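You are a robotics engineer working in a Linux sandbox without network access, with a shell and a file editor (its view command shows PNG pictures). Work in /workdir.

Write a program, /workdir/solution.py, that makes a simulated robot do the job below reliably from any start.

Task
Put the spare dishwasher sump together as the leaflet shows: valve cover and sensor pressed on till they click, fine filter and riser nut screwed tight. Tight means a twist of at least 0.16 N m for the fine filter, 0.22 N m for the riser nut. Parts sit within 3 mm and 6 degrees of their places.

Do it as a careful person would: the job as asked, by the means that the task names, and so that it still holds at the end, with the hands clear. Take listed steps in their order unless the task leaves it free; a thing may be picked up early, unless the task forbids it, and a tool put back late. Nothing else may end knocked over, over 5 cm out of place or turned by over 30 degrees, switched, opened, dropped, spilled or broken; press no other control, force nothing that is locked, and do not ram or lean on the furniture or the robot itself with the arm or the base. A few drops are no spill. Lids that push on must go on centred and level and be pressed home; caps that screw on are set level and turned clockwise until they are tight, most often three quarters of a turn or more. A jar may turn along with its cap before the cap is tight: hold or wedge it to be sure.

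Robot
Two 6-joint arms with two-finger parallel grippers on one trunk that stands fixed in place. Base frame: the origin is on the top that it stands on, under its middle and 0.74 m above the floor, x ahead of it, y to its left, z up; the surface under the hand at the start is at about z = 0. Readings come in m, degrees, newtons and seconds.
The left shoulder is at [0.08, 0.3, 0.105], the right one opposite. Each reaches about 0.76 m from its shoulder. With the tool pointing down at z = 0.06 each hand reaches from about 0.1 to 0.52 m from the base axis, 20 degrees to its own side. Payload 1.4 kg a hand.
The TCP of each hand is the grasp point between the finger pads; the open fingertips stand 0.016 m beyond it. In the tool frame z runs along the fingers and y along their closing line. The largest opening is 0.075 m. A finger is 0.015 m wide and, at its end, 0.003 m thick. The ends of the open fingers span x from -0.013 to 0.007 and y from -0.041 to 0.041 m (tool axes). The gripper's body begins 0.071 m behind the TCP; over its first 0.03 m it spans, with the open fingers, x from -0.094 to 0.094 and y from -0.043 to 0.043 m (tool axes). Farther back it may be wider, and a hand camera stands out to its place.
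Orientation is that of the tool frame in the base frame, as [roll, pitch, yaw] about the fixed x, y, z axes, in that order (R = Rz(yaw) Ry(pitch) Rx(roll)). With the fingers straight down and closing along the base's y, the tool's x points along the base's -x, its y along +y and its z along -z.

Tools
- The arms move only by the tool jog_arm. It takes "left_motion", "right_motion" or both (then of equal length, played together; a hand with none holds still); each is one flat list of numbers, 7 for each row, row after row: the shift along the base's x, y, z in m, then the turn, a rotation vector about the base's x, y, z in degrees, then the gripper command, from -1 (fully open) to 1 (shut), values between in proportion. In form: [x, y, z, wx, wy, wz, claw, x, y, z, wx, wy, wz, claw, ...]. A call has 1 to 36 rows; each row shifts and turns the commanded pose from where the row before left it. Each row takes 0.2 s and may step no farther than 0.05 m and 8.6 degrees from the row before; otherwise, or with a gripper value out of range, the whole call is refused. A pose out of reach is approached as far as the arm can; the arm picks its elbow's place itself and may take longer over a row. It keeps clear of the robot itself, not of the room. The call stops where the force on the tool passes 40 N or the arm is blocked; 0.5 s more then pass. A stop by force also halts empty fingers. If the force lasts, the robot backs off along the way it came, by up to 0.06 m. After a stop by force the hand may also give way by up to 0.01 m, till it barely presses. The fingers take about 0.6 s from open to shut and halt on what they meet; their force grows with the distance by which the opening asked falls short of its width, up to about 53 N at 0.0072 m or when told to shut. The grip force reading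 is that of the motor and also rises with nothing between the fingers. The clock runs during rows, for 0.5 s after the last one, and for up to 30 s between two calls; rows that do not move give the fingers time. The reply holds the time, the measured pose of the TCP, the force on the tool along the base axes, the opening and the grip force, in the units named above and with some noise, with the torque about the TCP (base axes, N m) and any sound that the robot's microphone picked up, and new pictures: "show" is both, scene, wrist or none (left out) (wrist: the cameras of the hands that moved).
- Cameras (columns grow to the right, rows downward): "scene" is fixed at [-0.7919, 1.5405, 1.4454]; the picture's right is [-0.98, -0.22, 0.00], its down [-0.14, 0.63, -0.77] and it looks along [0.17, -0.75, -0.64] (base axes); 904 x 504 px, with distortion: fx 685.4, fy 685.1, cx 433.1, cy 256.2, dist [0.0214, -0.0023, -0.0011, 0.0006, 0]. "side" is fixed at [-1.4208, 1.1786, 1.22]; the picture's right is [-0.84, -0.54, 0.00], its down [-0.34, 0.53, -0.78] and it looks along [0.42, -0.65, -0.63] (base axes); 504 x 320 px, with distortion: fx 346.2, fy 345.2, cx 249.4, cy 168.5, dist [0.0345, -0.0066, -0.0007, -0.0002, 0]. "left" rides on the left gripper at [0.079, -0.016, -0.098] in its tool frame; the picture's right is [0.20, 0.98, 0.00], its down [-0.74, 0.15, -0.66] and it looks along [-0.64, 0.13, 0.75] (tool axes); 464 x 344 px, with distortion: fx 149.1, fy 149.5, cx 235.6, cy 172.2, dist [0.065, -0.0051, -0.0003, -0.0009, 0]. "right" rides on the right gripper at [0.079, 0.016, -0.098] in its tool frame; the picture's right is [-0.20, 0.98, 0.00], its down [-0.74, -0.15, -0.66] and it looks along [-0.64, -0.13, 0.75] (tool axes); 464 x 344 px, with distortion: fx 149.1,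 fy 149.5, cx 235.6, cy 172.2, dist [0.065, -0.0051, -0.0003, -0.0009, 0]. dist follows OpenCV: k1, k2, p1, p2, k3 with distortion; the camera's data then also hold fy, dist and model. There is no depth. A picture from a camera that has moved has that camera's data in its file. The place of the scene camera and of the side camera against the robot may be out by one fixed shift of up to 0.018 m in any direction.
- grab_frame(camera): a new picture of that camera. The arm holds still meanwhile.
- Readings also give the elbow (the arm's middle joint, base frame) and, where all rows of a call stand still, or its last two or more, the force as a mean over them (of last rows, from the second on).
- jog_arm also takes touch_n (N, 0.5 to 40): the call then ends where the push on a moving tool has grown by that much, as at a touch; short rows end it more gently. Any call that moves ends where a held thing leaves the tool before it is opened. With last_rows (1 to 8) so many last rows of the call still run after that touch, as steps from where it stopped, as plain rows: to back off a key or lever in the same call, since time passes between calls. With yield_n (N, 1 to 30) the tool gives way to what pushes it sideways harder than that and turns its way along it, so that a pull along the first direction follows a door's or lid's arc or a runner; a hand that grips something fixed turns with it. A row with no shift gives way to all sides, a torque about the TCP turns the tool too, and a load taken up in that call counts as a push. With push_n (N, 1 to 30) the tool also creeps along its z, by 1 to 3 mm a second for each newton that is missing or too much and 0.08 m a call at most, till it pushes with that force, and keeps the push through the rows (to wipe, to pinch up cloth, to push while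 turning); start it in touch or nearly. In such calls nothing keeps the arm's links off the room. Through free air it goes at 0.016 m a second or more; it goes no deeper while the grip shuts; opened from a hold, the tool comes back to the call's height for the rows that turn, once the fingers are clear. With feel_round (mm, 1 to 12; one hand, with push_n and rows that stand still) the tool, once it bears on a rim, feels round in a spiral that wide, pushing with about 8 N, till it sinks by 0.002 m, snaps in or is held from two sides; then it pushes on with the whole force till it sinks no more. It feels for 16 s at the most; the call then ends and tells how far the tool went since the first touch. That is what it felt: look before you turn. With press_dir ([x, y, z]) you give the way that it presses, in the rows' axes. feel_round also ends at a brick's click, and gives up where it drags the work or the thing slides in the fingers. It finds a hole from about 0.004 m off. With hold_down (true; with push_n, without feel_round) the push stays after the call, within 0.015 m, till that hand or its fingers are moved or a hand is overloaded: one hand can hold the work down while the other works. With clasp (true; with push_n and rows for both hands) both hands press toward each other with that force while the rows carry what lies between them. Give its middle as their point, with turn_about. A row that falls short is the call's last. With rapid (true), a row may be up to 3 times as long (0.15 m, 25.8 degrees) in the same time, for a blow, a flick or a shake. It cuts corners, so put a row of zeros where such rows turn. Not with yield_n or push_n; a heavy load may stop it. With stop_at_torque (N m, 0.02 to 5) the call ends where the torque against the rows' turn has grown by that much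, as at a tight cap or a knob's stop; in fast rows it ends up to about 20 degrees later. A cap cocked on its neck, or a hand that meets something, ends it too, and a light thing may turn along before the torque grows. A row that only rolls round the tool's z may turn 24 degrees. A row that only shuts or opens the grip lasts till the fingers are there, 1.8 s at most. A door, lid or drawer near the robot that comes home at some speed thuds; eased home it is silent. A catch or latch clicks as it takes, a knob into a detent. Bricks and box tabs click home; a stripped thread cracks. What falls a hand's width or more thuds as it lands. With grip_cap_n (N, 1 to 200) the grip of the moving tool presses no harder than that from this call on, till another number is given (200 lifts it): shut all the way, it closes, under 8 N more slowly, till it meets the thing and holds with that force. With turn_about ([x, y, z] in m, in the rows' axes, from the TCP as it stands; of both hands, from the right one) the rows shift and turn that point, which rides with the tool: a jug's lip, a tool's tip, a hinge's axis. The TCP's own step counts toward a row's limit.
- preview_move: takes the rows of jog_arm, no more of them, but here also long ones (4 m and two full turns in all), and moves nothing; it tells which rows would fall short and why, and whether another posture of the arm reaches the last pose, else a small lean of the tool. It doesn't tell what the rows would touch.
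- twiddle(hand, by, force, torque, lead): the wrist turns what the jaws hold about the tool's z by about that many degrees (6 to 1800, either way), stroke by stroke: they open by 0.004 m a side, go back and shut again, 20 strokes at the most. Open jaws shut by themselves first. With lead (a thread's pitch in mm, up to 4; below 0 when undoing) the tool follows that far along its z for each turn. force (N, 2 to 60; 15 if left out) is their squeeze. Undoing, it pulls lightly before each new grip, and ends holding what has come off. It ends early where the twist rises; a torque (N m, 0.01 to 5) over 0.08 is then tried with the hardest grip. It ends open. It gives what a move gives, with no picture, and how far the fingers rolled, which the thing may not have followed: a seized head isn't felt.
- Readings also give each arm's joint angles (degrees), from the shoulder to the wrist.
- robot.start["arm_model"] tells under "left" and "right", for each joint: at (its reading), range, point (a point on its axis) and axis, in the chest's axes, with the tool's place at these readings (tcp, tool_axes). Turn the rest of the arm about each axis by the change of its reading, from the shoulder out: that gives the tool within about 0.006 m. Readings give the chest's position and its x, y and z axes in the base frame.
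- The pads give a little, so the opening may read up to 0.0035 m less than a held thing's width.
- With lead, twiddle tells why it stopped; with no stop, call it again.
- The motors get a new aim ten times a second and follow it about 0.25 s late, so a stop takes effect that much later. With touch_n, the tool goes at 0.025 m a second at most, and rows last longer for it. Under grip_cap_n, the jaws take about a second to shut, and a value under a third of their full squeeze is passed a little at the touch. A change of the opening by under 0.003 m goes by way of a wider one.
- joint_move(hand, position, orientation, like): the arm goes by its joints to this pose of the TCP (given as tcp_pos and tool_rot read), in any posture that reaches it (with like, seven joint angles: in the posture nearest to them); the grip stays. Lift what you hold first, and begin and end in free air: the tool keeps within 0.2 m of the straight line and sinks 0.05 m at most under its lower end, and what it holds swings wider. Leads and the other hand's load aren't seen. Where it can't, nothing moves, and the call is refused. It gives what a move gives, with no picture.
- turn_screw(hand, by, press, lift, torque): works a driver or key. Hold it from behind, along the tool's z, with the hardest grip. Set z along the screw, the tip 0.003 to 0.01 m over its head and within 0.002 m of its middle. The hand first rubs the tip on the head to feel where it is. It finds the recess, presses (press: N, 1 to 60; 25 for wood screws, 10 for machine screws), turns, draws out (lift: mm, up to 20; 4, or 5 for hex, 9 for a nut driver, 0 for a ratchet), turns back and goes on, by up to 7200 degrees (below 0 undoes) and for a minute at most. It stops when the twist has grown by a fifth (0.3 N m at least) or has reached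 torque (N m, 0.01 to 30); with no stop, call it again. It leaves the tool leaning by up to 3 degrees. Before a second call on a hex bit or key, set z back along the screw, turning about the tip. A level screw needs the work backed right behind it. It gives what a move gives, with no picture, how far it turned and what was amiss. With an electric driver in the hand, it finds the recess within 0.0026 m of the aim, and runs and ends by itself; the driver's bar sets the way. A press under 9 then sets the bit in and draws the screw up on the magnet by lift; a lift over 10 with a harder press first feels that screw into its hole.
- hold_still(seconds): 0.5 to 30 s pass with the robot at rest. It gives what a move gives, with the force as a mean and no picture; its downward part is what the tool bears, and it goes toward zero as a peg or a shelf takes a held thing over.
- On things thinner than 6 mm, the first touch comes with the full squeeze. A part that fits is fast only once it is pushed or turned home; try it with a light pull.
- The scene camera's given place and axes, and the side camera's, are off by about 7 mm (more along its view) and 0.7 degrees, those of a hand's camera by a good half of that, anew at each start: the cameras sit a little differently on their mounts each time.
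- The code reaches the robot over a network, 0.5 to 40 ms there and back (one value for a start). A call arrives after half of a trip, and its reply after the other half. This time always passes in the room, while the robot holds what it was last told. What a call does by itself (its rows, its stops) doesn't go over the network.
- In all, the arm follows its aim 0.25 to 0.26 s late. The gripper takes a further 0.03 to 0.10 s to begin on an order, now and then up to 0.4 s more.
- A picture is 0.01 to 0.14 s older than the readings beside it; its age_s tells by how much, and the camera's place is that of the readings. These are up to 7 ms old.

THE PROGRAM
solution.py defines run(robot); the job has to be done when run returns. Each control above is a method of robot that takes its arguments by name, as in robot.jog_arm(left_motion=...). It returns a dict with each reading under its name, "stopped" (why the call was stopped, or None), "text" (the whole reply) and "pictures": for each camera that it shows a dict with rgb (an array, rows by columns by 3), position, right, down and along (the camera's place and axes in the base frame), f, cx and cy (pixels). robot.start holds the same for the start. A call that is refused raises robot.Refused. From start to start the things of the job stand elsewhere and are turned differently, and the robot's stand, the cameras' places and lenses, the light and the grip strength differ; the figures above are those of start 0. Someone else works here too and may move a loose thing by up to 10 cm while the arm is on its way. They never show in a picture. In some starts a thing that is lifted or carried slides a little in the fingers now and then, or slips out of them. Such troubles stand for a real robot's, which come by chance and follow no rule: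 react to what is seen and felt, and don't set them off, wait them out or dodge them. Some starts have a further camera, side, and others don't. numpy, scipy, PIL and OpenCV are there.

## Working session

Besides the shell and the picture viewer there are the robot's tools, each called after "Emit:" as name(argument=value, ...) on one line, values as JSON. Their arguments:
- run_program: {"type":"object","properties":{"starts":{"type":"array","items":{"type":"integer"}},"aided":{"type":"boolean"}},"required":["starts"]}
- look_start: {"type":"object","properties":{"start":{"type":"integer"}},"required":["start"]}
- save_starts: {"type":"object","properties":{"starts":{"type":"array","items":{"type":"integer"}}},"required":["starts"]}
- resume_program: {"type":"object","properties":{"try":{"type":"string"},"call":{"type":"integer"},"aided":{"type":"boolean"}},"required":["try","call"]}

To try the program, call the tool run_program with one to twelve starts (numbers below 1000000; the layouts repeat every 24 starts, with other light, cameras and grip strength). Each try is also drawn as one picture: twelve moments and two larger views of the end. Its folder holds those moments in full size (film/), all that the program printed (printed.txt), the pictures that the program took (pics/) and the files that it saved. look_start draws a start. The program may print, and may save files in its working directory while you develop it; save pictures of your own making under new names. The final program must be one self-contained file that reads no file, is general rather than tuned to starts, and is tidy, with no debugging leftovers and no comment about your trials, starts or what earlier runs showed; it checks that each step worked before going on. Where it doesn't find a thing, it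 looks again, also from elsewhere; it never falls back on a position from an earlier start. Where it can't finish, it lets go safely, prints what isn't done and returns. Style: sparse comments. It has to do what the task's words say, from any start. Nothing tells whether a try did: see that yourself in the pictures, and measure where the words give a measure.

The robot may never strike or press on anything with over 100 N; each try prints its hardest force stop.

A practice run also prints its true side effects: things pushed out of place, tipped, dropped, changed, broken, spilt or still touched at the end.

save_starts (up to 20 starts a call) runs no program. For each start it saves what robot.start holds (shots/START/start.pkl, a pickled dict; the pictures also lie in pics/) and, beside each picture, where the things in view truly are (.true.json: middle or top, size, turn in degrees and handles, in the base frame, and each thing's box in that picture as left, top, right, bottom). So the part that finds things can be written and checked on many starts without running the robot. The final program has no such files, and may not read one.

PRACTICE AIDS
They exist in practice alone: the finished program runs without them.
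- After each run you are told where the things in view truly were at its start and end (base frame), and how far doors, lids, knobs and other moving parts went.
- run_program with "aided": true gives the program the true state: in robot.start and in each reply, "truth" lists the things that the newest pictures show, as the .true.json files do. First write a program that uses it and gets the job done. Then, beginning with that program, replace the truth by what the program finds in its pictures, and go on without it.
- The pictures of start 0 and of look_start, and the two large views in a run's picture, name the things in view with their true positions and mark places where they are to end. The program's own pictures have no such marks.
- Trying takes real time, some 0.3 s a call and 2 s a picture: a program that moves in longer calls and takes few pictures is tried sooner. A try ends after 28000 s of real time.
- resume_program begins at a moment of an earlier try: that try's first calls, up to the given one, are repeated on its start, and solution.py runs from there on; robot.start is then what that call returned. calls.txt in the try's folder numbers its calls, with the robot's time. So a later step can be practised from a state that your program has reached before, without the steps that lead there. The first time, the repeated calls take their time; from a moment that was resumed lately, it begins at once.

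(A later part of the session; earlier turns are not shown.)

```bash
cd /workdir && cat src/00_base.py src/10_linkage.py src/15_shapes.py src/17_parts.py
```

```text
"""Assembles the spare dishwasher sump with two arms and their hand cameras."""
from collections import namedtuple
from contextlib import suppress
from copy import copy
from functools import cached_property, reduce
from itertools import product

import cv2
import numpy as np
from numpy.linalg import inv, norm
from scipy.sparse import csr_matrix
from scipy.spatial.transform import Rotation

UP = np.array([0.0, 0.0, 1.0])
DOWN = np.diag([-1.0, 1.0, -1.0])
BENCH = (-0.04, -0.72), (0.58, 0.72)
SPHERE = np.array([p / norm(p) for p in product((-1, 0, 1), repeat=3) if any(p)])
rad, deg = np.radians, np.degrees


class Trouble(Exception):
    pass


class NoWay(Trouble):
    pass


def rot(v):
    return cv2.Rodrigues(np.array(v, float))[0]


def rotvec(R):
    return Rotation.from_matrix(R.reshape(-1, 3, 3)).as_rotvec().reshape(R.shape[:-1])


def mended(R):
    return Rotation.from_matrix(R).as_matrix()


def frame(p=(0, 0, 0), R=None):
    T = np.eye(4)
    T[:3, 3] = p
    if R is not None:
        T[:3, :3] = R
    return T


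def twist(x):
    return frame(x[:3], rot(x[3:]))


def tipped(degrees):
    return rot([0, rad(degrees), 0])


def flat(p, yaw=0.0):
    return frame(p, rot(UP * yaw))


def nudged(T, x):
    """T shifted by x[:3] and turned about its own origin by x[3:], both in the outer axes."""
    return frame(T[:3, 3] + x[:3], rot(x[3:]) @ T[:3, :3])


def offset(A, B):
    turn = rotvec(B[..., :3, :3] @ A[..., :3, :3].swapaxes(-1, -2))
    return np.concatenate([B[..., :3, 3] - A[..., :3, 3], turn], -1)


def carry(T, P):
    P = np.asarray(P)
    return P @ T[..., :3, :3].swapaxes(-1, -2) + (T[..., None, :3, 3] if P.ndim > 1 else T[..., :3, 3])


def hand_pose(p, yaw=0.0, pitch=0.0, roll=0.0):
    """Fingers down, the camera looking along yaw; pitch swings the fingers the way it looks."""
    return frame(p, rot(UP * yaw) @ rot([0, -pitch, 0]) @ rot([roll, 0, 0]) @ DOWN)


def backed(hand, distance):
    """The hand's pose moved upward, within the plane of its fingers."""
    across = hand[:3, 1]
    return frame(distance * unit(UP - across[2] * across)) @ hand


def heading(T):
    return np.arctan2(T[1, 0], T[0, 0])


def hand_yaw(T):
    return np.arctan2(-T[..., 0, 1], T[..., 1, 1])


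def wrap(a, period=2 * np.pi):
    return (a + period / 2) % period - period / 2


def unit(v):
    return v / np.maximum(norm(v, axis=-1, keepdims=True), 1e-12)


def cross(a, b):
    return a[..., [1, 2, 0]] * b[..., [2, 0, 1]] - a[..., [2, 0, 1]] * b[..., [1, 2, 0]]


def skew(v):
    return cross(np.eye(3), v[..., None, :])


def blur(image, sigma):
    return cv2.GaussianBlur(image, (0, 0), sigma)


def sample(image, uv, how=cv2.INTER_LINEAR, border=cv2.BORDER_REPLICATE):
    uv = np.asarray(uv, np.float32)
    out = cv2.remap(image, uv.reshape(-1, uv.shape[-2], 2), None, how, borderMode=border)
    return out.reshape(uv.shape[:-1] + image.shape[2:])
class Linkage:
    """An arm's kinematics, and the errors that lie between its readings and its true pose."""

    JOINTS = [0, 1, 3, 4, 5, 6]
    # joint offsets, pose of the foot, sag of three joints, seat of the camera
    SPREAD = np.repeat([0.006, 0.06, 0.015, 0.015, 0.005, 0.005, 0.005, 0.006], [1, 5, 3, 2, 1, 3, 3, 3])

    def __init__(self, start, side):
        model, chest = start["arm_model"][side], np.array(start["chest position"])
        axes, points, zero, limits = (np.array(model[key], float)[self.JOINTS]
                                      for key in ("axis", "point", "at", "range"))
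        self.side, self.sign = side, 1 if side == "left" else -1
        self.axes, self.points = unit(axes), points + chest
        # a nearly straight elbow cannot be steered
        limits[2, 0] = max(limits[2, 0], 14)
        self.zero, self.limits = rad(zero), rad(limits)
        self.tool = frame(model["tcp"] + chest, mended(np.transpose(model["tool_axes"])))
        self.foot = self.points[0] * [1, 1, 0]
        self.screws = np.zeros((6, 4, 4))
        self.screws[:, :3, :3] = skew(self.axes)
        self.screws[:, :3, 3] = cross(self.points, self.axes)
        self.seat = inv(self.reading(start)) @ camera_pose(start["pictures"][side])
        self.errors = np.zeros(len(self.SPREAD))

    def reading(self, reply):
        turn = Rotation.from_euler("xyz", reply[self.side + "_tool_rot"], degrees=True)
        return frame(reply[self.side + "_tcp_pos"], turn.as_matrix())

    def angles(self, reply):
        near = rad(np.array(reply[self.side + "_joint angles"])[self.JOINTS])
        return self.solve(self.reading(reply), near, self.chain)[0]

    @property
    def mount(self):
        return nudged(self.seat, self.errors[15:])

    def chain(self, q, T=np.eye(4)):
        """The tool's pose as it is read, and a point and the axis of each joint."""
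        T = np.broadcast_to(T, q.shape[:-1] + (4, 4))
        points, axes = [], []
        for j, S in enumerate(self.screws):
            points.append(T[..., :3, :3] @ self.points[j] + T[..., :3, 3])
            axes.append(T[..., :3, :3] @ self.axes[j])
            a = (q[..., j] - self.zero[j])[..., None, None]
            T = T @ (np.eye(4) + np.sin(a) * S + (1 - np.cos(a)) * (S @ S))
        return T @ self.tool, np.stack(points, -2), np.stack(axes, -2)

    def weight(self, q):
        """The torque that the arm's weight puts on the shoulder, elbow and wrist."""
        T, points, axes = self.chain(q)
        middles = np.concatenate([(points[..., 1:4, :] + points[..., 2:5, :]) / 2,
                                  points[..., 5:, :] + 0.03 * T[..., None, :3, 2]], -2)
        pulls = np.outer([-13.7, -9.8, -4.4, -10.8], UP)
        return np.stack([(cross(middles[..., j:, :] - points[..., j + 1, None, :], pulls[j:])
                          * axes[..., j + 1, None, :]).sum((-1, -2)) for j in range(3)], -1)

    def true_chain(self, q):
        bent = q + self.errors[:6]
        bent[..., 1:4] += self.errors[12:15] * self.weight(q)
        return self.chain(bent, frame(self.foot) @ twist(self.errors[6:12]) @ frame(-self.foot))

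    def true(self, q):
        return self.true_chain(q)[0]

    def solve(self, goal, near=None, chain=None):
        """The joint readings at which the tool truly has these poses, and whether there are any."""
        if near is None:
            wrist = goal[..., :3, :] @ [-0.044, 0, -0.165, 1] - self.foot
            bearing = np.arctan2(wrist[..., 1], wrist[..., 0])
            near = np.tile(rad([0.0, 20, 80, 70, 90, 0]), bearing.shape + (1,))
            near[..., 0] = bearing * np.sign(self.axes[0, 2])
            near[..., 5] = wrap(hand_yaw(goal) - bearing) * np.sign(self.axes[5, 2])
        q = np.broadcast_to(near, goal.shape[:-2] + (6,)).copy()
        for _ in range(16):
            T, points, axes = (chain or self.true_chain)(q)
            miss = offset(T, goal) * [1, 1, 1, 0.2, 0.2, 0.2]
            if np.abs(miss).max() < 1e-6:
                break
            J = np.concatenate([cross(axes, T[..., None, :3, 3] - points), 0.2 * axes], -1)
            step = np.linalg.solve(J @ J.swapaxes(-1, -2) + 1e-5 * np.eye(6), J @ miss[..., None])[..., 0]
            q += step / np.maximum(1, np.abs(step).max(-1, keepdims=True) / 0.4)
        return q, norm(miss, axis=-1) < 1e-4

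    def reach(self, goal, near=None):
        """Like solve, but the tool leans outward as far as the wrist's limit asks."""
        goal = goal.copy()
        for _ in range(8):
            near, found = self.solve(goal, near)
            excess = np.clip(near[..., 3:4] - self.limits[3, 1] + rad(3), 0, 0.4)
            if excess.max() < 0.005:
                break
            lean = Rotation.from_rotvec(-0.6 * excess * self.chain(near)[2][..., 3, :])
            goal[..., :3, :3] = lean.as_matrix() @ goal[..., :3, :3]
        return near, found & (self.slack(near) > rad(1.5))

    def slack(self, q):
        return np.minimum(q - self.limits[:, 0], self.limits[:, 1] - q).min(-1)

    def sensitivity(self, q):
        """How the camera's pose changes with each of the errors."""
        T, points, axes = self.true_chain(q)
        eye, zero, R = carry(T, self.mount[:3, 3]), np.zeros((3, 3)), T[:3, :3]
        joints = np.c_[cross(axes, eye - points), axes].T
        foot = np.block([[np.eye(3), -skew(eye - self.foot)], [zero, np.eye(3)]])
        return np.c_[joints, foot, joints[:, 1:4] * self.weight(q), np.block([[R, zero], [zero, R]])]

    def body(self, q, width, load=None):
        """Balls that cover the links, the hand and what it holds: their middles and radii."""
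        T, points, axes = self.true_chain(q)
        shares = np.linspace(0, 1, 5)[:, None]
        links = [points[..., j, None, :] * (1 - shares) + points[..., j + 1, None, :] * shares for j in (1, 2)]
        links.append(points[..., 4:5, :] + 0.02 * self.sign * axes[..., 4:5, :])
        hand = [(x, y, -0.08, 0.022) for x in (-0.08, -0.044, -0.008) for y in (-0.04, 0, 0.04)]
        hand += [(-0.044, 0, z, 0.038) for z in (-0.115, -0.15, -0.19)]
        hand += [(*self.seat[:3, 3] + [0.005, 0, -0.006], 0.03), (0.03, 0, -0.117, 0.018)]
        hand += [(*p, 0.006 * (cut[0] < -0.055)) for cut in FINGER for way in (-1, 1) for p in finger_cut(cut, width, way, 3 + (cut[0] < -0.01))]
        hand += [(*p, 0.002) for cut in (FINGER[2:-1] + FINGER[3:]) / 2 for way in (-1, 1) for p in finger_cut(cut, width, way, 1)]
        hand = np.array(hand if load is None else hand + list(load))
        return np.concatenate(links + [carry(T, hand[:, :3])], -2), np.r_[[0.048] * 11, hand[:, 3]]
class Solid:
    """A box, or an upright drum, between these bounds (mm) of a frame."""

    def __init__(self, xs, ys, zs, drum=False, pose=np.eye(4)):
        bounds = np.array([xs, ys, zs], float) / 1000
        self.pose, self.half, self.drum = pose @ frame(bounds.mean(1)), np.ptp(bounds, axis=1) / 2, drum

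    def at(self, pose):
        moved = copy(self)
        moved.pose = pose @ self.pose
        return moved

    @property
    def top(self):
        return self.pose[2, 3] + np.abs(self.pose[2, :3]) @ self.half

    def skin(self):
        """Points along the top and bottom edges."""
        around = np.array([(np.cos(a), np.sin(a)) for a in np.arange(16) * np.pi / 8])
        if not self.drum:
            around /= np.abs(around).max(1, keepdims=True)
        return carry(self.pose, np.array([(*p, z) for p in around for z in (-1, 1)]) * self.half)

    def gap(self, P):
        x, y, z = np.moveaxis(np.abs((P - self.pose[:3, 3]) @ self.pose[:3, :3]), -1, 0)
        x, y = (np.hypot(x, y) - self.half[0],) * 2 if self.drum else (x - self.half[0], y - self.half[1])
        z = z - self.half[2]
        outside = np.maximum(x, 0) ** 2 + np.maximum(z, 0) ** 2 + (0 if self.drum else np.maximum(y, 0) ** 2)
        return np.sqrt(outside) + np.minimum(np.maximum(np.maximum(x, y), z), 0)

    def blocks(self, P, eye, inset=0.0):
        """Whether the lines from these points to the eye pass through, deeper than the inset."""
        P, way, half = (P - self.pose[:3, 3]) @ self.pose[:3, :3], (eye - P) @ self.pose[:3, :3] + 1e-12, self.half - inset
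        enter, leave = np.sort((np.array([[-half], [half]]) - P) / way, axis=0)
        if self.drum:
            a, b, c = ((u[:, :2] * v[:, :2]).sum(1, keepdims=True) for u, v in ((way, way), (P, way), (P, P)))
            root = np.sqrt(np.maximum(b * b - a * (c - half[0] ** 2), 0))
            enter[:, :2], leave[:, :2] = (-b - root) / a, (-b + root) / a
        return np.maximum(enter.max(1), 0) < np.minimum(leave.min(1), 1)


class Heap:
    """What rises to this height from the marked cells of the bench."""

    def __init__(self, marked, step, height):
        outside, inside = (cv2.distanceTransform(m.astype(np.uint8), cv2.DIST_L2, 5) for m in (~marked, marked))
        self.away, self.step, self.height = np.clip((outside - inside) * step, -1, 1), step, height

    def gap(self, P):
        i, j = np.moveaxis(np.round((P[..., :2] - BENCH[0]) / self.step).astype(int), -1, 0)
        away = self.away[np.clip(i, 0, len(self.away) - 1), np.clip(j, 0, self.away.shape[1] - 1)]
        return np.maximum(away, P[..., 2] - self.height)

    def blocks(self, P, eye, inset=0.0):
        share = (0.55 * self.height - P[:, 2:]) / (eye[2] - P[:, 2:])
        return (share[:, 0] > 0) & (self.gap(P + share * (eye - P)) < -inset)


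def drum(radius, zs, x=0, y=0):
    return Solid((x - radius, x + radius), (y - radius, y + radius), zs, True)


def fence(outer, inner, zs):
    (a, b), (c, d) = outer, inner
    return [Solid(xs, ys, zs) for xs, ys in (((c, a), (-b, b)), ((-a, -c), (-b, b)),
                                             ((-a, a), (d, b)), ((-a, a), (-b, -d)))]


def nearby(solids, point, reach):
    return [solid for solid in solids if solid.gap(point) < reach]


def gap(solids, P):
    return reduce(np.minimum, (solid.gap(P) for solid in solids), np.full(P.shape[:-1], 1.0))


def hidden(solids, P, eye, lead=0.0, inset=0.0):
    """Which points the solids hide, leaving out the first stretch of the way to the eye."""
    P = P + lead * unit(eye - P)
    return reduce(np.logical_or, (solid.blocks(P, eye, inset) for solid in solids), np.zeros(len(P), bool))


# An edge is a row: point, direction, and the colour that grows to its left as seen (zeros for any change).
BRIGHT, ANY = np.full(3, 1 / 3), np.zeros(3)


def edges_along(corners, spacing, colour=BRIGHT):
    rows = []
    for a, b in zip(np.array(corners[:-1], float), np.array(corners[1:], float)):
        for t in np.linspace(0.12, 0.88, int(norm(b - a) / spacing) + 2):
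            rows.append(np.r_[(a + t * (b - a)) / 1000, unit(b - a), colour])
    return np.array(rows)


def circle(radius, z, colour, x=0, y=0):
    n = int(18 + 1.2 * radius)
    c, s = np.cos(np.arange(n) * 2 * np.pi / n), np.sin(np.arange(n) * 2 * np.pi / n)
    return np.c_[(radius * np.c_[c, s, 0 * c] + [x, y, z]) / 1000, -s, c, 0 * c, np.tile(colour, (n, 1))]


def oblong(a, b, z, colour, x=0, y=0, spacing=12):
    turn = [(1, -1), (1, 1), (-1, 1), (-1, -1), (1, -1)]
    return edges_along([(x + i * a, y + j * b, z) for i, j in turn], spacing, colour)


class Shape:
    """What a thing fills and which edges it shows, in its own frame."""

    def __init__(self, solids, lines=()):
        self.solids = solids
        self.lines = np.vstack([np.zeros((0, 9)), *lines])
        self.height = max(solid.top for solid in solids)
        self.radius = max(solid.half[:2].max() for solid in solids)
        self.skin = np.vstack([solid.skin() for solid in solids])

    def at(self, pose):
        return [solid.at(pose) for solid in self.solids]

    def outline(self, eye):
        return self.lines[:0]

    def edges(self, eye):
        rows = np.vstack([self.lines, self.outline(eye)])
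        return rows[~hidden(self.solids, rows[:, :3], eye, 0.002, 0.0002)]


class Turned(Shape):
    """A stack of drums, each (radius, bottom, top) in mm."""

    def __init__(self, steps, colour, lines=(), extras=()):
        super().__init__([drum(r, zs) for r, *zs in steps] + list(extras), lines)
        self.steps, self.colour = np.array(steps, float), colour
        self.rims = np.vstack([circle(r, z, colour) for r, *zs in steps for z in zs])

    def outline(self, eye):
        rows = [self.rims]
        for (r, low, high), way in product(self.steps, (-1, 1)):
            a = np.arctan2(eye[1], eye[0]) + way * np.arccos(min(1, r / 1000 / norm(eye[:2])))
            rows.append(edges_along([(r * np.cos(a), r * np.sin(a), z) for z in (low, high)], 5, self.colour))
        rows = np.vstack(rows)
        aside = 0.0004 * unit(cross(eye - rows[:, :3], rows[:, 3:6]))
        left, right = (hidden(self.solids[:len(self.steps)], rows[:, :3] + a, eye, -0.1) for a in (aside, -aside))
        side = left * 1 - right
        rows[:, 3:6] *= side[:, None]
        return rows[side != 0]


class Ball(Turned):
    def edges(self, eye):
        middle = UP * self.radius
        R = Rotation.align_vectors([unit(eye - middle)], [UP])[0].as_matrix()
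        rows = circle(1000 * self.radius, 0, self.colour)
        return np.c_[middle + rows[:, :3] @ R.T, rows[:, 3:6] @ R.T, rows[:, 6:]]


WELL, RISER, SEAT, SOCKET = (0, 42), (20, -48), (-28, -12), (-30, -58)
SUMP = Shape(
    [Solid((-62, 62), (-92, 92), (0, 39.5)), *fence((62, 92), (54, 82), (0, 61.5)),
     *fence((62, 92), (58, 88), (0, 65.7)), Solid((62, 120), (-55, 65), (0, 56)), Solid((-88, -62), (-64, -36), (0, 36)),
     drum(10, (0, 81), *RISER), drum(17, (0, 52.3), *RISER), drum(11, (0, 49.3), *SEAT), drum(8.4, (0, 47.3), *SOCKET)],
    [circle(26.8, 39.7, -BRIGHT, *WELL), circle(8.9, 49.3, -BRIGHT, *SEAT), circle(11, 49.3, BRIGHT, *SEAT),
     circle(5.45, 47.3, -BRIGHT, *SOCKET), circle(8.4, 47.3, BRIGHT, *SOCKET), circle(7.3, 81.2, -BRIGHT, *RISER),
     oblong(62, 92, 65.8, BRIGHT), oblong(58.2, 88.1, 65.8, -BRIGHT), oblong(54, 82.1, 61.6, -BRIGHT)])


TIP = 0.016
# A finger's cuts from the tip up (mm): place along the tool, its back edge, its thickness.
FINGER = np.array([(16, -6, 2.5), (8, -11, 4), (0, -17, 5.5), (-13, -29, 8), (-25, -38, 13), (-38, -48, 19),
                   (-50, -66, 25), (-58, -90, 26), (-72, -90, 26)]) / 1000


def finger_cut(cut, width, way, count=2):
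    z, back, thick = cut
    return [(x, way * (width / 2 + y), z) for x in np.linspace(back, 0.006, count) for y in (0, thick)]
# A paint is a range of hues (degrees), a range of colour depths and, if given, the most light.
PLAIN, RED, GREEN = ((0, 360), (0, 0.19)), ((-25, 15), (0.7, 9)), ((115, 170), (0.45, 9))
CLOTHS = {RED: ((-25, 24), (0.17, 9)), GREEN: ((115, 170), (0.17, 9))}
TRAYS = [(((58, 105), (0.13, 0.6)), Shape([Solid((-110, 110), (-100, 100), (0, 4)), *fence((110, 100), (106, 96), (0, 14)),
                                          drum(9.5, (0, 12), -70, -63), drum(8, (0, 7), -70, 61)])),
         (((-150, -105), (0.2, 0.9)), Shape([Solid((-110, 110), (-100, 100), (0, 4)), *fence((110, 100), (106, 96), (0, 16)),
                                              Solid((72, 78), (-75, 75), (0, 12)), Solid((-16, -10), (-75, 75), (0, 12)),
                                              drum(15, (0, 12), -75, 0)]))]


TOPPLED = 40


class Part:
    """A loose part: its looks, its place in the sump's frame, and how it is held and put in (mm, N, N m)."""

    def __init__(self, name, shape, paint, home, grip, depth, width, entry, rims=(), squeeze=60, rests=(0,),
                 folds=24, drop=0, lean=(0, 0), draw=(0, 0), clicks=False, torque=0, leeway=2.8):
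        self.name, self.shape, self.paint, self.squeeze, self.rests, self.folds = name, shape, paint, squeeze, rests, folds
        self.home, self.grip = frame(np.array(home) / 1000), frame(np.array(grip) / 1000)
        self.depth, self.width, self.entry, self.leeway = np.array([depth, width, entry, leeway]) / 1000
        self.rims, self.drop = np.array(rims) / 1000, frame(UP * drop / 1000, rot(rad([*lean, 0])))
        self.draw, self.clicks, self.torque = np.r_[draw, 0] / 1000, clicks, torque
        self.pose, self.unseen_at, self.done = None, np.zeros(3), False

    @property
    def middle(self):
        return carry(self.pose, UP * self.shape.height / 2)

    @property
    def tilt(self):
        return deg(np.arccos(np.clip(self.pose[2, 2], -1, 1)))

    def laid(self, spot, yaw, stance):
        """The pose in which the part, in this stance and then turned, rests on this spot."""
        pose = frame(spot, rot(UP * yaw) @ stance) @ frame(-UP * self.shape.height / 2)
        return frame(UP * (spot[2] - carry(pose, self.shape.skin)[:, 2].min())) @ pose

    def holds(self, tilts):
        """Poses of the gripping hand in the part's frame, tilted from its axis; steep ones span its widest step."""
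        holds, steep = [], max(tilts) > TOPPLED
        grip = frame(UP * np.mean(max(self.shape.steps.tolist())[1:]) / 1000) if steep else self.grip
        for tilt, yaw in product(tilts, [0] if steep or self.folds > 2 else [90, -90]):
            depth = np.interp(abs(tilt), [0, 35, 60, 90, 130], [self.depth, self.depth - 0.003, 0.003, 0.005, 0.0008])
            depth = max(depth, steep * (self.shape.radius - 0.018))
            holds.append(grip @ hand_pose((0, 0, 0), *rad([yaw, tilt])) @ frame(UP * (depth - TIP)))
        return np.array(holds)

    def spins(self, pose):
        """The poses in which the part is the same to a gripping hand."""
        folds = self.folds if pose[2, 2] > np.cos(rad(TOPPLED)) else 24
        if folds > 2:
            pose = pose @ flat((0, 0, 0), np.arctan2(pose[2, 1], pose[2, 0] + 1e-6))
        return pose @ np.array([flat((0, 0, 0), 2 * np.pi * k / folds) for k in range(folds)])


def parts():
    red, orange, yellow, green, blue = 0.7 * np.array([(1, -1, 0), (1, 0, -1), (0.3, 0.7, -1), (-1, 1, 0), (-1, 0, 1)])
    seal = Turned([(15.5, 0, 1.4), (16.8, 1.4, 6.3), (15.5, 6.3, 7.7)], red, [circle(11.7, 7, -red)])
    sensor = Turned([(4.6, 0, 7), (8, 7, 17.6), (6.6, 17.6, 19)], green, [circle(3.9, 19, -green)])
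    cover = Turned([(14.9, 0, 15), (14, 15, 16)], yellow, [circle(11.5, 0, -BRIGHT)])
    plate = Shape([Solid((-57, 57), (-87, 87), (0, 1.9)), Solid((-37.6, -29.8), (-29, 3.4), (0, 19.5))],
                  [oblong(57, 87, 2, BRIGHT, spacing=8), circle(24.5, 2, -BRIGHT, *WELL), circle(12, 2, -BRIGHT, *RISER),
                   *(oblong(a, 16.2, z, -BRIGHT, -33.7, -12.8, 5) for a, z in ((3.9, 2), (3.4, 19.8)))])
    nut = Turned([(17.6, 0, 1), (18.6, 1, 17), (17.6, 17, 18)], ANY, [circle(11.5, z, -BRIGHT) for z in (0, 18)])
    mesh = Turned([(24, 0, 50), (29.6, 50, 52.5), (26.7, 52.5, 67.5)], ANY, [circle(20.4, 67.5, -BRIGHT)])
    strainer = Turned([(17, 0, 2.5), (19, 2.5, 31), (25.2, 31, 33.5)], blue,
                      [oblong(3.5, 16, z, ANY, spacing=3) for z in (33.6, 50)], [Solid((-3.5, 3.5), (-16, 16), (33.5, 49.9))])
    anyhow = 0, 90, 180
    return [Part("riser seal", seal, RED, (*RISER, 52.7), (0, 14, 3.8), 3, 6, 87, squeeze=12,
                 drop=27.3, lean=(20, 0), draw=(0, 3), leeway=8),
            Part("valve ball", Ball([(7.8, 0, 15.6)], orange), ((43, 72), (0.8, 9)), (*SEAT, 40.2), (0, 0, 7.8), 6, 16, 50,
                 squeeze=30, drop=8.5, leeway=4),
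            Part("water sensor", sensor, GREEN, (*SOCKET, 41.3), (0, 0, 13), 5, 16, 47.5, [47.5], 40, anyhow, clicks=True),
            Part("valve cover", cover, ((76, 100), (0.6, 9)), (*SEAT, 42.8), (0, 0, 9), 6, 30, 57, [50.2], 40, anyhow,
                 clicks=True),
            Part("sieve plate", plate, PLAIN, (0, 0, 61.6), (-33.7, -12.8, 12), 8, 9, 83, [82.2], folds=1,
                 drop=6.3, lean=(2.5, -2.5), draw=(-2.5, -2.5), leeway=1.5),
            Part("riser nut", nut, ((0, 360), (0, 0.25), 4.6), (*RISER, 63.6), (0, 0, 10), 7, 37.4, 81, [81], rests=(0, 90),
                 drop=10, torque=0.22),
            Part("fine filter", mesh, PLAIN, (*WELL, 14.3), (0, 0, 61), 7, 53.4, 63.6, [63.6, 39.7], rests=(0, 84, 180),
                 drop=3, torque=0.16),
            Part("coarse strainer", strainer, ((-150, -110), (0.5, 9)), (*WELL, 51.3), (0, 0, 43), 8, 7, 82, [82], 40,
                 (0, 79, 143, 180), folds=2)]
```

```bash
cd /workdir && cat src/20_view.py src/30_calibrate.py src/35_fit.py src/36_find.py; cat exp_common.py exp_run.py
```

```text
def camera_pose(picture):
    return frame(picture["position"], mended(np.transpose([picture[k] for k in ("right", "down", "along")])))


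def tints(colours):
    """Red against green and green against blue, in each pixel."""
    return -np.diff(np.log(blur(colours, 1.0) + 4))


def colour_cast(picture):
    """The tints that this picture gives to grey things."""
    colours = np.asarray(picture["rgb"], np.float32)
    grey = (norm(tints(colours), axis=-1) < 0.28) & (np.abs(colours.mean(-1) - 130) < 85)
    return np.median(tints(colours)[grey], axis=0) if grey.mean() > 0.1 else np.zeros(2, np.float32)


class View:
    """A hand camera's picture, with the pose that it was truly taken from."""

    def __init__(self, arm, arms, reply):
        picture = reply["pictures"][arm.side]
        self.arm, self.q, self.width = arm, arm.angles(reply), reply[arm.side + "_grip_width"]
        self.others = [(other, other.angles(reply)) for other in arms if other is not arm]
        self.colours = np.asarray(picture["rgb"], np.float32)
        self.focus = np.array([picture["f"], picture.get("fy", picture["f"])])
        self.centre = np.array([picture["cx"], picture["cy"]])
        self.dist = np.array(picture.get("dist", np.zeros(5)), float)
        self.slop = np.zeros(6)
        self.update()

    def update(self):
        self.pose = nudged(self.arm.true(self.q) @ self.arm.mount, self.slop)
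        self.hand = self.pose @ inv(self.arm.mount)
        self.eye = self.pose[:3, 3]

    def local(self, P):
        return (P - self.eye) @ self.pose[:3, :3]

    def pixels(self, X):
        k1, k2, p1, p2, _ = self.dist
        depth = np.maximum(X[..., 2], 0.38 * np.hypot(X[..., 0], X[..., 1]))
        x, y = X[..., 0] / depth, X[..., 1] / depth
        r2 = x * x + y * y
        k = 1 + k1 * r2 + k2 * r2 * r2
        return np.stack([x * k + 2 * p1 * x * y + p2 * (r2 + 2 * x * x),
                         y * k + 2 * p2 * x * y + p1 * (r2 + 2 * y * y)], -1) * self.focus + self.centre

    def project(self, P):
        return self.pixels(self.local(np.asarray(P)))

    def shows(self, P, screens=()):
        """Which of these points neither the robot nor these solids hide."""
        uv = self.project(P)
        seen = sample(self.open, uv[None], cv2.INTER_NEAREST, cv2.BORDER_CONSTANT)[0] if len(P) else np.zeros(0)
        return (seen > 0) & (self.local(P)[:, 2] > 0.02) & ~hidden(screens, P, self.eye, 0.003)

    def pixel_size(self, P):
        """How much of a level surface one pixel covers at these points."""
        X = self.local(P)
        size = X[..., 2] * norm(X, axis=-1) / np.maximum(self.eye[2] - P[..., 2], 1e-3) / self.focus[0]
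        return np.where(X[..., 2] > 0.02, size, np.inf)

    @cached_property
    def open(self):
        """The pixels that the robot itself leaves free."""
        free = np.zeros(self.colours.shape[:2], np.uint8)
        free[3:-3, 3:-3] = 1
        hulls = [finger_cut(a, self.width, way) + finger_cut(b, self.width, way)
                 for a, b in zip(FINGER, FINGER[1:]) for way in (-1, 1)]
        for hull in hulls + [list(product((-0.09, 0.008), (-0.06, 0.06), (-0.063, -0.14)))]:
            cv2.fillConvexPoly(free, cv2.convexHull(self.project(carry(self.hand, hull)).round().astype(np.int32)), 0)
        balls = [ball for arm, q in self.others for ball in zip(*arm.body(q, 0.075))]
        balls += [(foot + UP * z, 0.056) for foot in (self.arm.foot, 0 * UP, self.arm.foot * [1, -1, 1]) for z in (0.02, 0.07, 0.12)]
        for middle, radius in balls + list(zip(*self.arm.body(self.q, self.width)))[:5]:
            uv = self.local(middle + max(radius, 0.008) * SPHERE)
            uv = self.pixels(uv[uv[:, 2] > 0.01])
            if len(uv) > 2:
                cv2.fillConvexPoly(free, cv2.convexHull(uv.astype(np.int32)), 0)
        return cv2.erode(free, np.ones((3, 3), np.uint8))

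    @cached_property
    def light(self):
        return np.log(self.colours.mean(-1) + 8)

    @cached_property
    def tints(self):
        return cv2.split(tints(self.colours) - self.arm.cast)

    def paint(self, hues, depths, lightest=9):
        """The pixels whose hue (degrees) and depth of colour lie in these ranges."""
        depth, hue = cv2.cartToPolar(*self.tints, angleInDegrees=True)
        return (((hue - hues[0]) % 360 <= hues[1] - hues[0]) & (depth >= depths[0]) & (depth < depths[1])
                & (self.light < lightest)).astype(np.float32)

    @cached_property
    def wood(self):
        a, b = self.tints
        brown = (a > 0.25) & (a < 0.95) & (b > 0.12) & (b < 0.9) & (a < 2.2 * b + 0.1) & (b < 1.35 * a)
        return cv2.erode((brown & (self.light > 3.3)).astype(np.uint8), np.ones((5, 5), np.uint8))


def lattice(low, high, step, z=0.0):
    xs, ys = np.arange(low[0], high[0], step), np.arange(low[1], high[1], step)
    return np.stack(np.broadcast_arrays(xs[:, None], ys[None, :], z), -1)
def grain(view, grid, step):
    """The bench top's wood grain as this view shows it from above, and where it shows."""
    uv = view.project(grid)
    seen = sample(view.wood, uv, cv2.INTER_NEAREST, cv2.BORDER_CONSTANT) & (view.pixel_size(grid) < 0.0045)
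    seen = seen.astype(np.float32)
    shade = sample(view.light, uv, cv2.INTER_CUBIC) * seen
    fine, coarse = (blur(shade, s / step) / (blur(seen, s / step) + 1e-4) for s in (0.0012, 0.005))
    return (fine - coarse) * seen, seen


def best_shift(patch, window):
    """Where the patch lies in the window, from its middle, and how firmly in each direction."""
    score = cv2.matchTemplate(window, patch, cv2.TM_CCOEFF_NORMED)
    at = np.array(np.unravel_index(score.argmax(), score.shape))
    if score.max() < 0.6 or at.min() == 0 or at.max() == len(score) - 1:
        return None
    n = score[at[0] - 1:at[0] + 2, at[1] - 1:at[1] + 2]
    mixed = (n[0, 2] + n[2, 0] - n[2, 2] - n[0, 0]) / 4
    curve = np.array([[2 * n[1, 1] - n[2, 1] - n[0, 1], mixed], [mixed, 2 * n[1, 1] - n[1, 2] - n[1, 0]]])
    firm, ways = np.linalg.eigh(curve)
    if firm[0] < 1e-4:
        return None
    rest = np.linalg.solve(curve, [n[2, 1] - n[0, 1], n[1, 2] - n[1, 0]]) / 2
    if np.abs(rest).max() > 1.2:
        return None
    return at - len(score) // 2 + rest, (ways * np.sqrt(firm / max(1 - n[1, 1], 0.05))).T


def match_grain(views, step, half, reach):
    grid = lattice(*BENCH, step)
    h, r = int(half / step), int(np.ceil(reach / step))
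    maps, whole = [], []
    for view in views:
        texture, seen = grain(view, grid, step)
        maps.append(np.pad(texture, h + r))
        whole.append(cv2.blur(seen, (2 * h + 1, 2 * h + 1))[::h, ::h] > 0.93)
    matches = []
    for i, view in enumerate(views):
        others = sorted(set(range(len(views))) - {i}, key=lambda j: -(whole[i] & whole[j]).sum())
        for j in others[:4] + others[4:30:3]:
            cells = np.argwhere(whole[i] & whole[j]) * h
            for a, b in cells[::len(cells) // 40 + 1]:
                found = best_shift(maps[i][a + r:a + r + 2 * h + 1, b + r:b + r + 2 * h + 1],
                                   maps[j][a:a + 2 * (h + r) + 1, b:b + 2 * (h + r) + 1])
                if found:
                    there = grid[a, b] + np.r_[found[0] * step, 0]
                    matches.append(((i, j), (view.local(grid[a, b]), views[j].local(there)), found[1] / step))
    if len(matches) < 100:
        raise Trouble("the bench top shows too little to calibrate the arms")
    return [np.array(column) for column in zip(*matches)]


def adjust(arms, views, pairs, rays, firmness):
    """Fits the arms' errors so that all views agree on where the grain lies."""
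    n, size = len(views), len(Linkage.SPREAD)
    spread = np.concatenate([Linkage.SPREAD] * len(arms) + [np.repeat([0.0004, 0.0012], 3)] * n)
    rows = np.broadcast_to(np.arange(2 * len(pairs)).reshape(-1, 1, 2, 1), (len(pairs), 2, 2, 6))
    columns = np.broadcast_to(pairs[..., None, None] * 6 + np.arange(6), rows.shape)
    heights = np.array([view.eye[2] for view in views])[pairs].mean(1)
    for tolerance in np.maximum(0.3, 18 * 0.5 ** np.arange(11)):
        poses = np.array([view.pose for view in views])[pairs]
        ways, eyes = np.einsum("nkij,nkj->nki", poses[..., :3, :3], rays), poses[..., :3, 3]
        sight = -ways * eyes[..., 2:] / ways[..., 2:]
        # measured against the cameras' height, or shrinking the world would fit best
        firm = firmness * (heights / eyes[..., 2].mean(1))[:, None, None]
        miss = np.einsum("nij,nj->ni", firm, -np.diff(eyes + sight, axis=1)[:, 0, :2])
        onto = firm[:, None] @ (np.eye(3)[:2] - (ways[..., :2] / ways[..., 2:])[..., None] * UP)
        J = np.concatenate([onto, -onto @ skew(sight)], -1) * np.array([1, -1])[:, None, None]
        J[..., 2] -= (miss / eyes[..., 2].sum(1, keepdims=True))[:, None]
        weight = 0.6 / np.sqrt(tolerance ** 2 + (miss ** 2).sum(1))
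        J = csr_matrix(((J * weight[:, None, None, None]).ravel(), (rows.ravel(), columns.ravel())),
                       (2 * len(pairs), 6 * n))
        effect = np.c_[np.zeros((6 * n, size * len(arms))), np.eye(6 * n)]
        for k, view in enumerate(views):
            first = size * arms.index(view.arm)
            effect[6 * k:6 * k + 6, first:first + size] = view.arm.sensitivity(view.q)
        state = np.concatenate([arm.errors for arm in arms] + [view.slop for view in views])
        state -= np.linalg.solve(effect.T @ (J.T @ J).toarray() @ effect + np.diag(spread ** -2),
                                 effect.T @ (J.T @ (miss * weight[:, None]).ravel()) + state / spread ** 2)
        for k, arm in enumerate(arms):
            arm.errors = state[size * k:size * (k + 1)]
        for view, slop in zip(views, state[size * len(arms):].reshape(n, 6)):
            view.slop = slop
            view.update()
    return np.median(norm(miss, axis=1))


def calibrate(arms, views, rough):
    for stage in ((0.002, 0.024, 0.04), (0.0015, 0.018, 0.008), (0.0012, 0.016, 0.004))[0 if rough else 1:]:
        miss = adjust(arms, views, *match_grain(views, *stage))
    return miss
def trace(view, rows, reach):
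    """Where these edges really lie in the picture, their normals there, and how clear they are."""
    uv = view.project(rows[:, :3])
    along = unit(view.project(rows[:, :3] + 1e-4 * rows[:, 3:6]) - uv)
    normal = along[:, ::-1] * [1, -1]
    steps = np.arange(-reach - 0.5, reach + 0.51, 0.5)
    profile = np.mean([sample(view.colours, (uv + a * along)[:, None] + steps[:, None] * normal[:, None],
                              cv2.INTER_CUBIC) for a in (-0.8, 0, 0.8)], 0)
    change = profile[:, 2:] - profile[:, :-2]
    slope = np.where(rows[:, 6:].any(1)[:, None], np.einsum("nsc,nc->ns", change, rows[:, 6:]),
                     norm(change, axis=-1) / 1.7)
    peak = np.clip((slope * np.exp(-0.5 * (steps[1:-1] / reach) ** 2)).argmax(1), 1, len(steps) - 4)
    a, b, c = (slope[np.arange(len(rows)), peak + k] for k in (-1, 0, 1))
    shift = 0.25 * (a - c) / np.minimum(a - 2 * b + c, -1e-6)
    clear = np.clip(b / (profile.mean((1, 2)) + 20) / 0.1, 0, 1) ** 2 * (np.abs(shift) < 0.6)
    return uv + (steps[peak + 1] + np.clip(shift, -0.6, 0.6))[:, None] * normal, normal, clear


def visible_edges(shape, pose, view, screens):
    rows = shape.edges(carry(inv(pose), view.eye))
    seen = np.c_[carry(pose, rows[:, :3]), rows[:, 3:6] @ pose[:3, :3].T, rows[:, 6:]]
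    keep = view.shows(seen[:, :3], screens)
    return rows[keep, :3], seen[keep]


Fit = namedtuple("Fit", "pose share merit odds")


def fit(shape, pose, views, spread, reaches=(4, 2.5, 1.5), screens=(), about=None):
    """The pose near this one at which the shape's edges meet the pictures'."""
    about = frame(pose[:3, 3]) if about is None else about
    basis, x, start = np.kron(np.eye(2), about[:3, :3]) * spread, np.zeros(6), pose
    basis[:3] += skew(about[:3, 3] - pose[:3, 3]) @ basis[3:]
    for reach in reaches:
        marks = [(view, P, *trace(view, rows, reach)) for view in views
                 for P, rows in [visible_edges(shape, pose, view, screens)] if len(P)]
        if sum(len(mark[1]) for mark in marks) < 8:
            return Fit(pose, 0.0, -np.inf, -np.inf)
        clear = np.concatenate([mark[-1] for mark in marks])
        for softness in (reach / 2, reach / 4, reach / 4):
            miss, J = [], []
            for view, P, target, normal, _ in marks:
                P = carry(pose, P)
                uv = view.project(P)
                slope = ((view.project(P + 1e-5 * np.eye(3)[:, None]) - uv) * normal).sum(-1).T / 1e-5
                miss.append(((uv - target) * normal).sum(1))
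                J.append(np.c_[slope, cross(P - pose[:3, 3], slope)] @ basis)
            miss, J = np.concatenate(miss), np.vstack(J)
            weighted = J.T * clear / (softness ** 2 + miss ** 2) / 2
            x -= np.linalg.solve(weighted @ J + np.eye(6), weighted @ miss + x)
            pose = nudged(start, basis @ x)
    met = (clear > 0.3) & (np.abs(miss) < 0.8)
    odds = (clear * np.log((0.64 + reach ** 2) / (0.64 + np.minimum(miss ** 2, reach ** 2)))).sum() - 0.4 * len(met) - x @ x
    return Fit(pose, met.mean(), met.sum() - 0.4 * len(met), odds)


def top_view(views, grid, image=lambda view: view.colours):
    """The median of what the views show at these points, and how many show each."""
    layers = []
    for view in views:
        uv = view.project(grid)
        seen = sample(view.open, uv, cv2.INTER_NEAREST, cv2.BORDER_CONSTANT) & (view.pixel_size(grid) < 0.004)
        if seen.any():
            layer = sample(image(view), uv).reshape(grid.shape[:2] + (-1,))
            layers.append(np.where(seen[..., None], layer, np.float32(np.inf)))
    layers = np.sort(layers, axis=0)
    count = np.isfinite(layers[..., :1]).sum(0)
    middle = np.take_along_axis(layers, np.stack([np.maximum(count - 1, 0) // 2, count // 2]), 0).mean(0)
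    return np.where(count > 0, middle, 0), count[..., 0]


def search(shape, views, height=0.0, step=0.003):
    """The level pose at which the shape's edges stand out most in the top views."""
    levels, scores = np.round(shape.lines[:, 2] / 0.008), 0
    r = int(norm(shape.lines[:, :2], axis=1).max() / step) + 3
    yaws = rad(np.arange(0, 360, 3))
    for level in np.unique(levels):
        rows = shape.lines[levels == level]
        grid = lattice(*BENCH, step, height + rows[:, 2].mean())
        layer = np.log(top_view(views, grid)[0] @ BRIGHT + 20).astype(np.float32)
        slopes = np.dstack([np.tanh(g / 0.1) for g in np.gradient(blur(layer, 0.8))])
        slopes, found = np.pad(slopes, ((r, r), (r, r), (0, 0))), np.zeros((len(yaws),) + layer.shape, np.float32)
        for total, yaw in zip(found, yaws):
            R = rot(UP * yaw)
            places = np.round(rows[:, :3] @ R.T / step).astype(int) + r
            lefts = cross(UP, rows[:, 3:6] @ R.T) * rows[:, 6:].sum(1, keepdims=True)
            kernel = np.zeros((2 * r + 1, 2 * r + 1, 2), np.float32)
            np.add.at(kernel, (places[:, 0], places[:, 1]), lefts[:, :2])
            total += cv2.matchTemplate(slopes, kernel, cv2.TM_CCORR)
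        scores = scores + found
    k, i, j = np.unravel_index(scores.argmax(), scores.shape)
    return flat((*grid[i, j, :2], height), yaws[k])
def closest(views, point, screens=(), count=6):
    showing = [view for view in views if norm(view.eye - point) < 0.5 and view.shows(point[None], screens)[0]]
    return sorted(showing, key=lambda view: norm(view.eye - point))[:count]


def coverage(views, grid, paint):
    """How much of what the views show at these points has this paint."""
    painted = total = np.zeros(grid.shape[:-1])
    for view in views:
        uv = view.project(grid)
        weight = sample(view.open, uv, cv2.INTER_NEAREST, cv2.BORDER_CONSTANT) / np.maximum(view.pixel_size(grid), 0.002) ** 2
        painted, total = painted + weight * sample(view.paint(*paint), uv), total + weight
    return (painted / (total + 2e4)).astype(np.float32)


def morphed(marked, *steps):
    """The mask after growing (above 0) or shrinking by each of these numbers of cells."""
    marked = marked.astype(np.uint8)
    for cells in steps:
        disc = cv2.getStructuringElement(cv2.MORPH_ELLIPSE, (2 * abs(cells) + 1,) * 2)
        marked = (cv2.dilate if cells > 0 else cv2.erode)(marked, disc)
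    return marked > 0


def outlines(marked):
    return cv2.findContours(marked.T.astype(np.uint8), cv2.RETR_EXTERNAL, cv2.CHAIN_APPROX_NONE)[0]


def walls(views, known):
    """The walls and the leaflet: the broad colourless things behind the work."""
    grid = lattice(*BENCH, 0.004)
    plain = (coverage(views, grid, ((0, 360), (0.2, 9))) < 0.5) & (gap(known, grid + 0.02 * UP) > 0.03)
    behind = np.cumprod(morphed(plain, 2, -14, 12)[::-1], 0)[::-1] * (grid[..., 0] > 0.12)
    return Heap(morphed(morphed(behind, 5) & plain, 2), 0.004, 1.0)


def cloth(views, paint):
    dyed = morphed(coverage(views, lattice(*BENCH, 0.003, 0.03), paint) > 0.35, -1, 5, -4)
    broad = [line[..., ::-1].copy() for line in outlines(dyed) if cv2.contourArea(line) > 300]
    marked = cv2.drawContours(np.zeros(dyed.shape, np.uint8), broad, -1, 1, cv2.FILLED)
    return Heap(morphed(marked, 9, -8), 0.003, 0.065)


def tray(views, paint):
    """The pose of the tray that has this paint, if it shows."""
    grid = lattice(*BENCH, 0.002, 0.012)
    for line in outlines(morphed(coverage(views, grid, paint) > 0.45, -1, 3, -2)):
        middle, size, turn = cv2.minAreaRect(line)
        if 85 < min(size) and max(size) < 130:
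            return flat((*0.002 * np.array(middle) + BENCH[0], 0), wrap(rad(turn), np.pi / 2))


def blobs(part, views, grid, known):
    """The spots of the grid, clear of the known things, over which the part's paint makes the best blots of its size."""
    radius, ring = part.shape.radius, part.paint in (RED, PLAIN)
    apart = norm(lattice((-20, -20), (21, 21), 1), axis=-1) * (grid[1, 0, 0] - grid[0, 0, 0])
    inside = (apart < 0.9 * radius) & (apart >= 0.65 * radius * ring)
    around = (apart > radius + 0.004) & (apart < radius + 0.014) | (apart < 0.45 * radius * (part.paint is RED))
    painted = coverage(views, grid + UP * part.shape.height * (0.9 if ring else 0.6), part.paint)
    score = cv2.filter2D(painted, -1, inside / inside.sum() - around / around.sum(), borderType=cv2.BORDER_REPLICATE)
    peaks = (score == cv2.dilate(score, np.ones((11, 11), np.uint8))) & (score > 0.15)
    points = grid[peaks][np.argsort(-score[peaks])]
    return points[gap(known, points + 0.01 * UP) > 0.004]


def painted(part, pose, views, screens):
    """The share of the part's side that shows its paint."""
    turn = np.linspace(0, 2 * np.pi, 12, endpoint=False)
    P = np.vstack([np.c_[0.8 * r * np.cos(turn), 0.8 * r * np.sin(turn), 0 * turn + (low + high) / 2]
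                   for r, low, high in part.shape.steps / 1000])
    P = carry(pose, P)
    shares = [sample(view.paint(*part.paint), view.project(P)[None])[0, view.shows(P, screens)] for view in views]
    return np.concatenate(shares + [[0]]).mean()


def stance(part, spot, views, screens, leeway, tilts):
    """How the part stands, lies or leans at about this spot; in doubt, upright."""
    shape, fits, sway = part.shape, [], 0.03 if tilts is part.rests else 0.25
    body = shape if part.folds > 2 else Turned(shape.steps, shape.colour)
    step, reaches = (20, (8, 5, 3, 1.5)) if shape.height > 0.03 else (40, (6, 3, 2, 1.5))
    for tilt in tilts:
        spread = [0.006, 0.006, leeway, sway, sway, 0.3 * (0 < tilt < 180)]
        fits += [fit(body, part.laid(spot, yaw, tipped(tilt)), views, spread, reaches, screens)
                 for yaw in rad(range(0, 360 if tilt % 180 else 1, step))]
    pose = max(fits, key=lambda found: found.merit * (1.3 if found.pose[2, 2] > 0.8 and found.merit > 0 else 1)).pose
    if part.folds == 2:
        fits = [fit(shape, pose @ flat((0, 0, 0), spin), views, [0.0005] * 3 + [0.01] * 3, (1.5,), screens)
                for spin in rad(range(0, 180, 6))]
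        pose = max(fits, key=lambda found: found.merit).pose
    return fit(shape, pose, views, [0.003, 0.003, leeway, 0.05, 0.05, 0.03], (2, 1.5), screens)
import pickle,io,os,traceback,time
np.set_printoptions(precision=1,suppress=True,linewidth=170)
SPY=[None]
def note(*a):
    s=SPY[0]; line=' '.join([str(s.base+len(s.log)-1)]+[('%.4g'%x if isinstance(x,float) else str(x)) for x in a]); s.notes.append(line)
class Spy:
    """records every call and reply"""
    def __init__(s,robot): s._r=robot; s.start=robot.start; s.Refused=robot.Refused; s.log=[robot.start]; s.calls=[None]; s.notes=[]; s.base=0; SPY[0]=s
    def __getattr__(s,name):
        def call(**k):
            r=getattr(s._r,name)(**k); s.log.append(r); s.calls.append((name,k)); [note('STOP',l) for l in r['text'].split('\n') if 'leant' in l]; return r
        return call
    def save(s):
        pickle.dump(s.log,open('log.pkl','wb')); pickle.dump(s.calls,open('calls.pkl','wb')); open('base.txt','w').write(str(s.base)); open('notes.txt','w').write('\n'.join(s.notes)+'\n')
def keep(S):
    d=dict(S.__dict__); d['views']=[]; d['reply']=None; n=SPY[0].base+len(SPY[0].log)-1
    d['arms']=[a.__dict__ for a in S.arms]; d['parts']=[{k:v for k,v in p.__dict__.items() if k in ('pose','done')} for p in S.parts]; d.pop('plate'); d.pop('seal')
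    for k in ('walls','cloths'): d[k]=[h.__dict__ for h in d[k]]
    d['trays']=list(S.trays.values()); d.pop('furniture'); d.pop('aim'); d.pop('setbacks'); d.pop('robot'); d.pop('survey',0); d.pop('install',0)
    pickle.dump(d,open('state_%d.pkl'%n,'wb')); note('KEEP')
def back(cls,robot,path):
    d=pickle.load(open(path,'rb')); S=cls.__new__(cls); S.__dict__.update(d); S.robot=robot; S.setbacks=[]; S.aim=None
    def make(c,x): o=c.__new__(c); o.__dict__.update(x); return o
    S.arms=[make(Arm,{'stance':np.eye(3),'cast':colour_cast(pickle.load(open(os.path.dirname(path)+'/log.pkl','rb'))[0]['pictures'][x['side']]) if 'cast' not in x else 0,**x}) for x in d['arms']]; S.parts=parts(); S.plate=S.parts[4]; S.seal=S.parts[0]
    for p,x in zip(S.parts,d['parts']): p.__dict__.update(x)
    S.walls,S.cloths=[[make(Heap,x) for x in d[k]] for k in ('walls','cloths')]; S.trays={t:T for (p,t),T in zip(TRAYS,d['trays'])}
    S.furniture=[drum(45,(0,900))]+[Solid((20,100),(-105,105),(0,8)).at(frame(a.foot*[0,1,0])) for a in S.arms]
    if robot is not None:
        robot.base=int(path.split('_')[-1][:-4]); S.reply=robot.start
        for a in S.arms: a.note(robot.start)
    return S
def sound(S): return S.reply.get('heard')

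def tru(S,name):
    for t in S.reply.get('truth',[]):
        if t['name']==name: return {k:t[k] for k in t if k in ('centre','top','tilt','turn','size')}
def extra(S): return [l for l in S.reply['text'].split('\n') if not l.startswith(('left_','right_','t:','chest','truth'))][:6]
def slid(S,arm,part,pose):
    for t in S.reply.get('truth',[]):
        if t['name']==part.name: return (1000*(np.array(t['centre'])-carry(pose,UP*part.shape.height/2))).round(1),t['tilt']
_run,_advance,_recover,_Job=run,Job.advance,Job.recover,Job
def _adv(S,part):
    keep(S); return _advance(S,part)
def _rec(S,part):
    keep(S); return _recover(S,part)
Job.advance,Job.recover=_adv,_rec
RESUME=None
def run(robot):
    global Job
    robot=Spy(robot); t0=time.time()
    try:
        if robot.start['t']>1:
            def miss(f):
                q=[a['q'] for a in pickle.load(open(f,'rb'))['arms']]; return sum(abs(rad(np.array(robot.start[s+'_joint angles'])[Linkage.JOINTS])-x).sum() for s,x in zip(('left','right'),q))
            S=back(_Job,robot,min(RESUME,key=miss)); S.survey=lambda: None; inst=S.install; S.install=lambda p: p.done or inst(p); Job=lambda r: S
        _run(robot)
    except Exception: print(traceback.format_exc())
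    finally: note('END',round(time.time()-t0),round(time.process_time())); robot.save()
```

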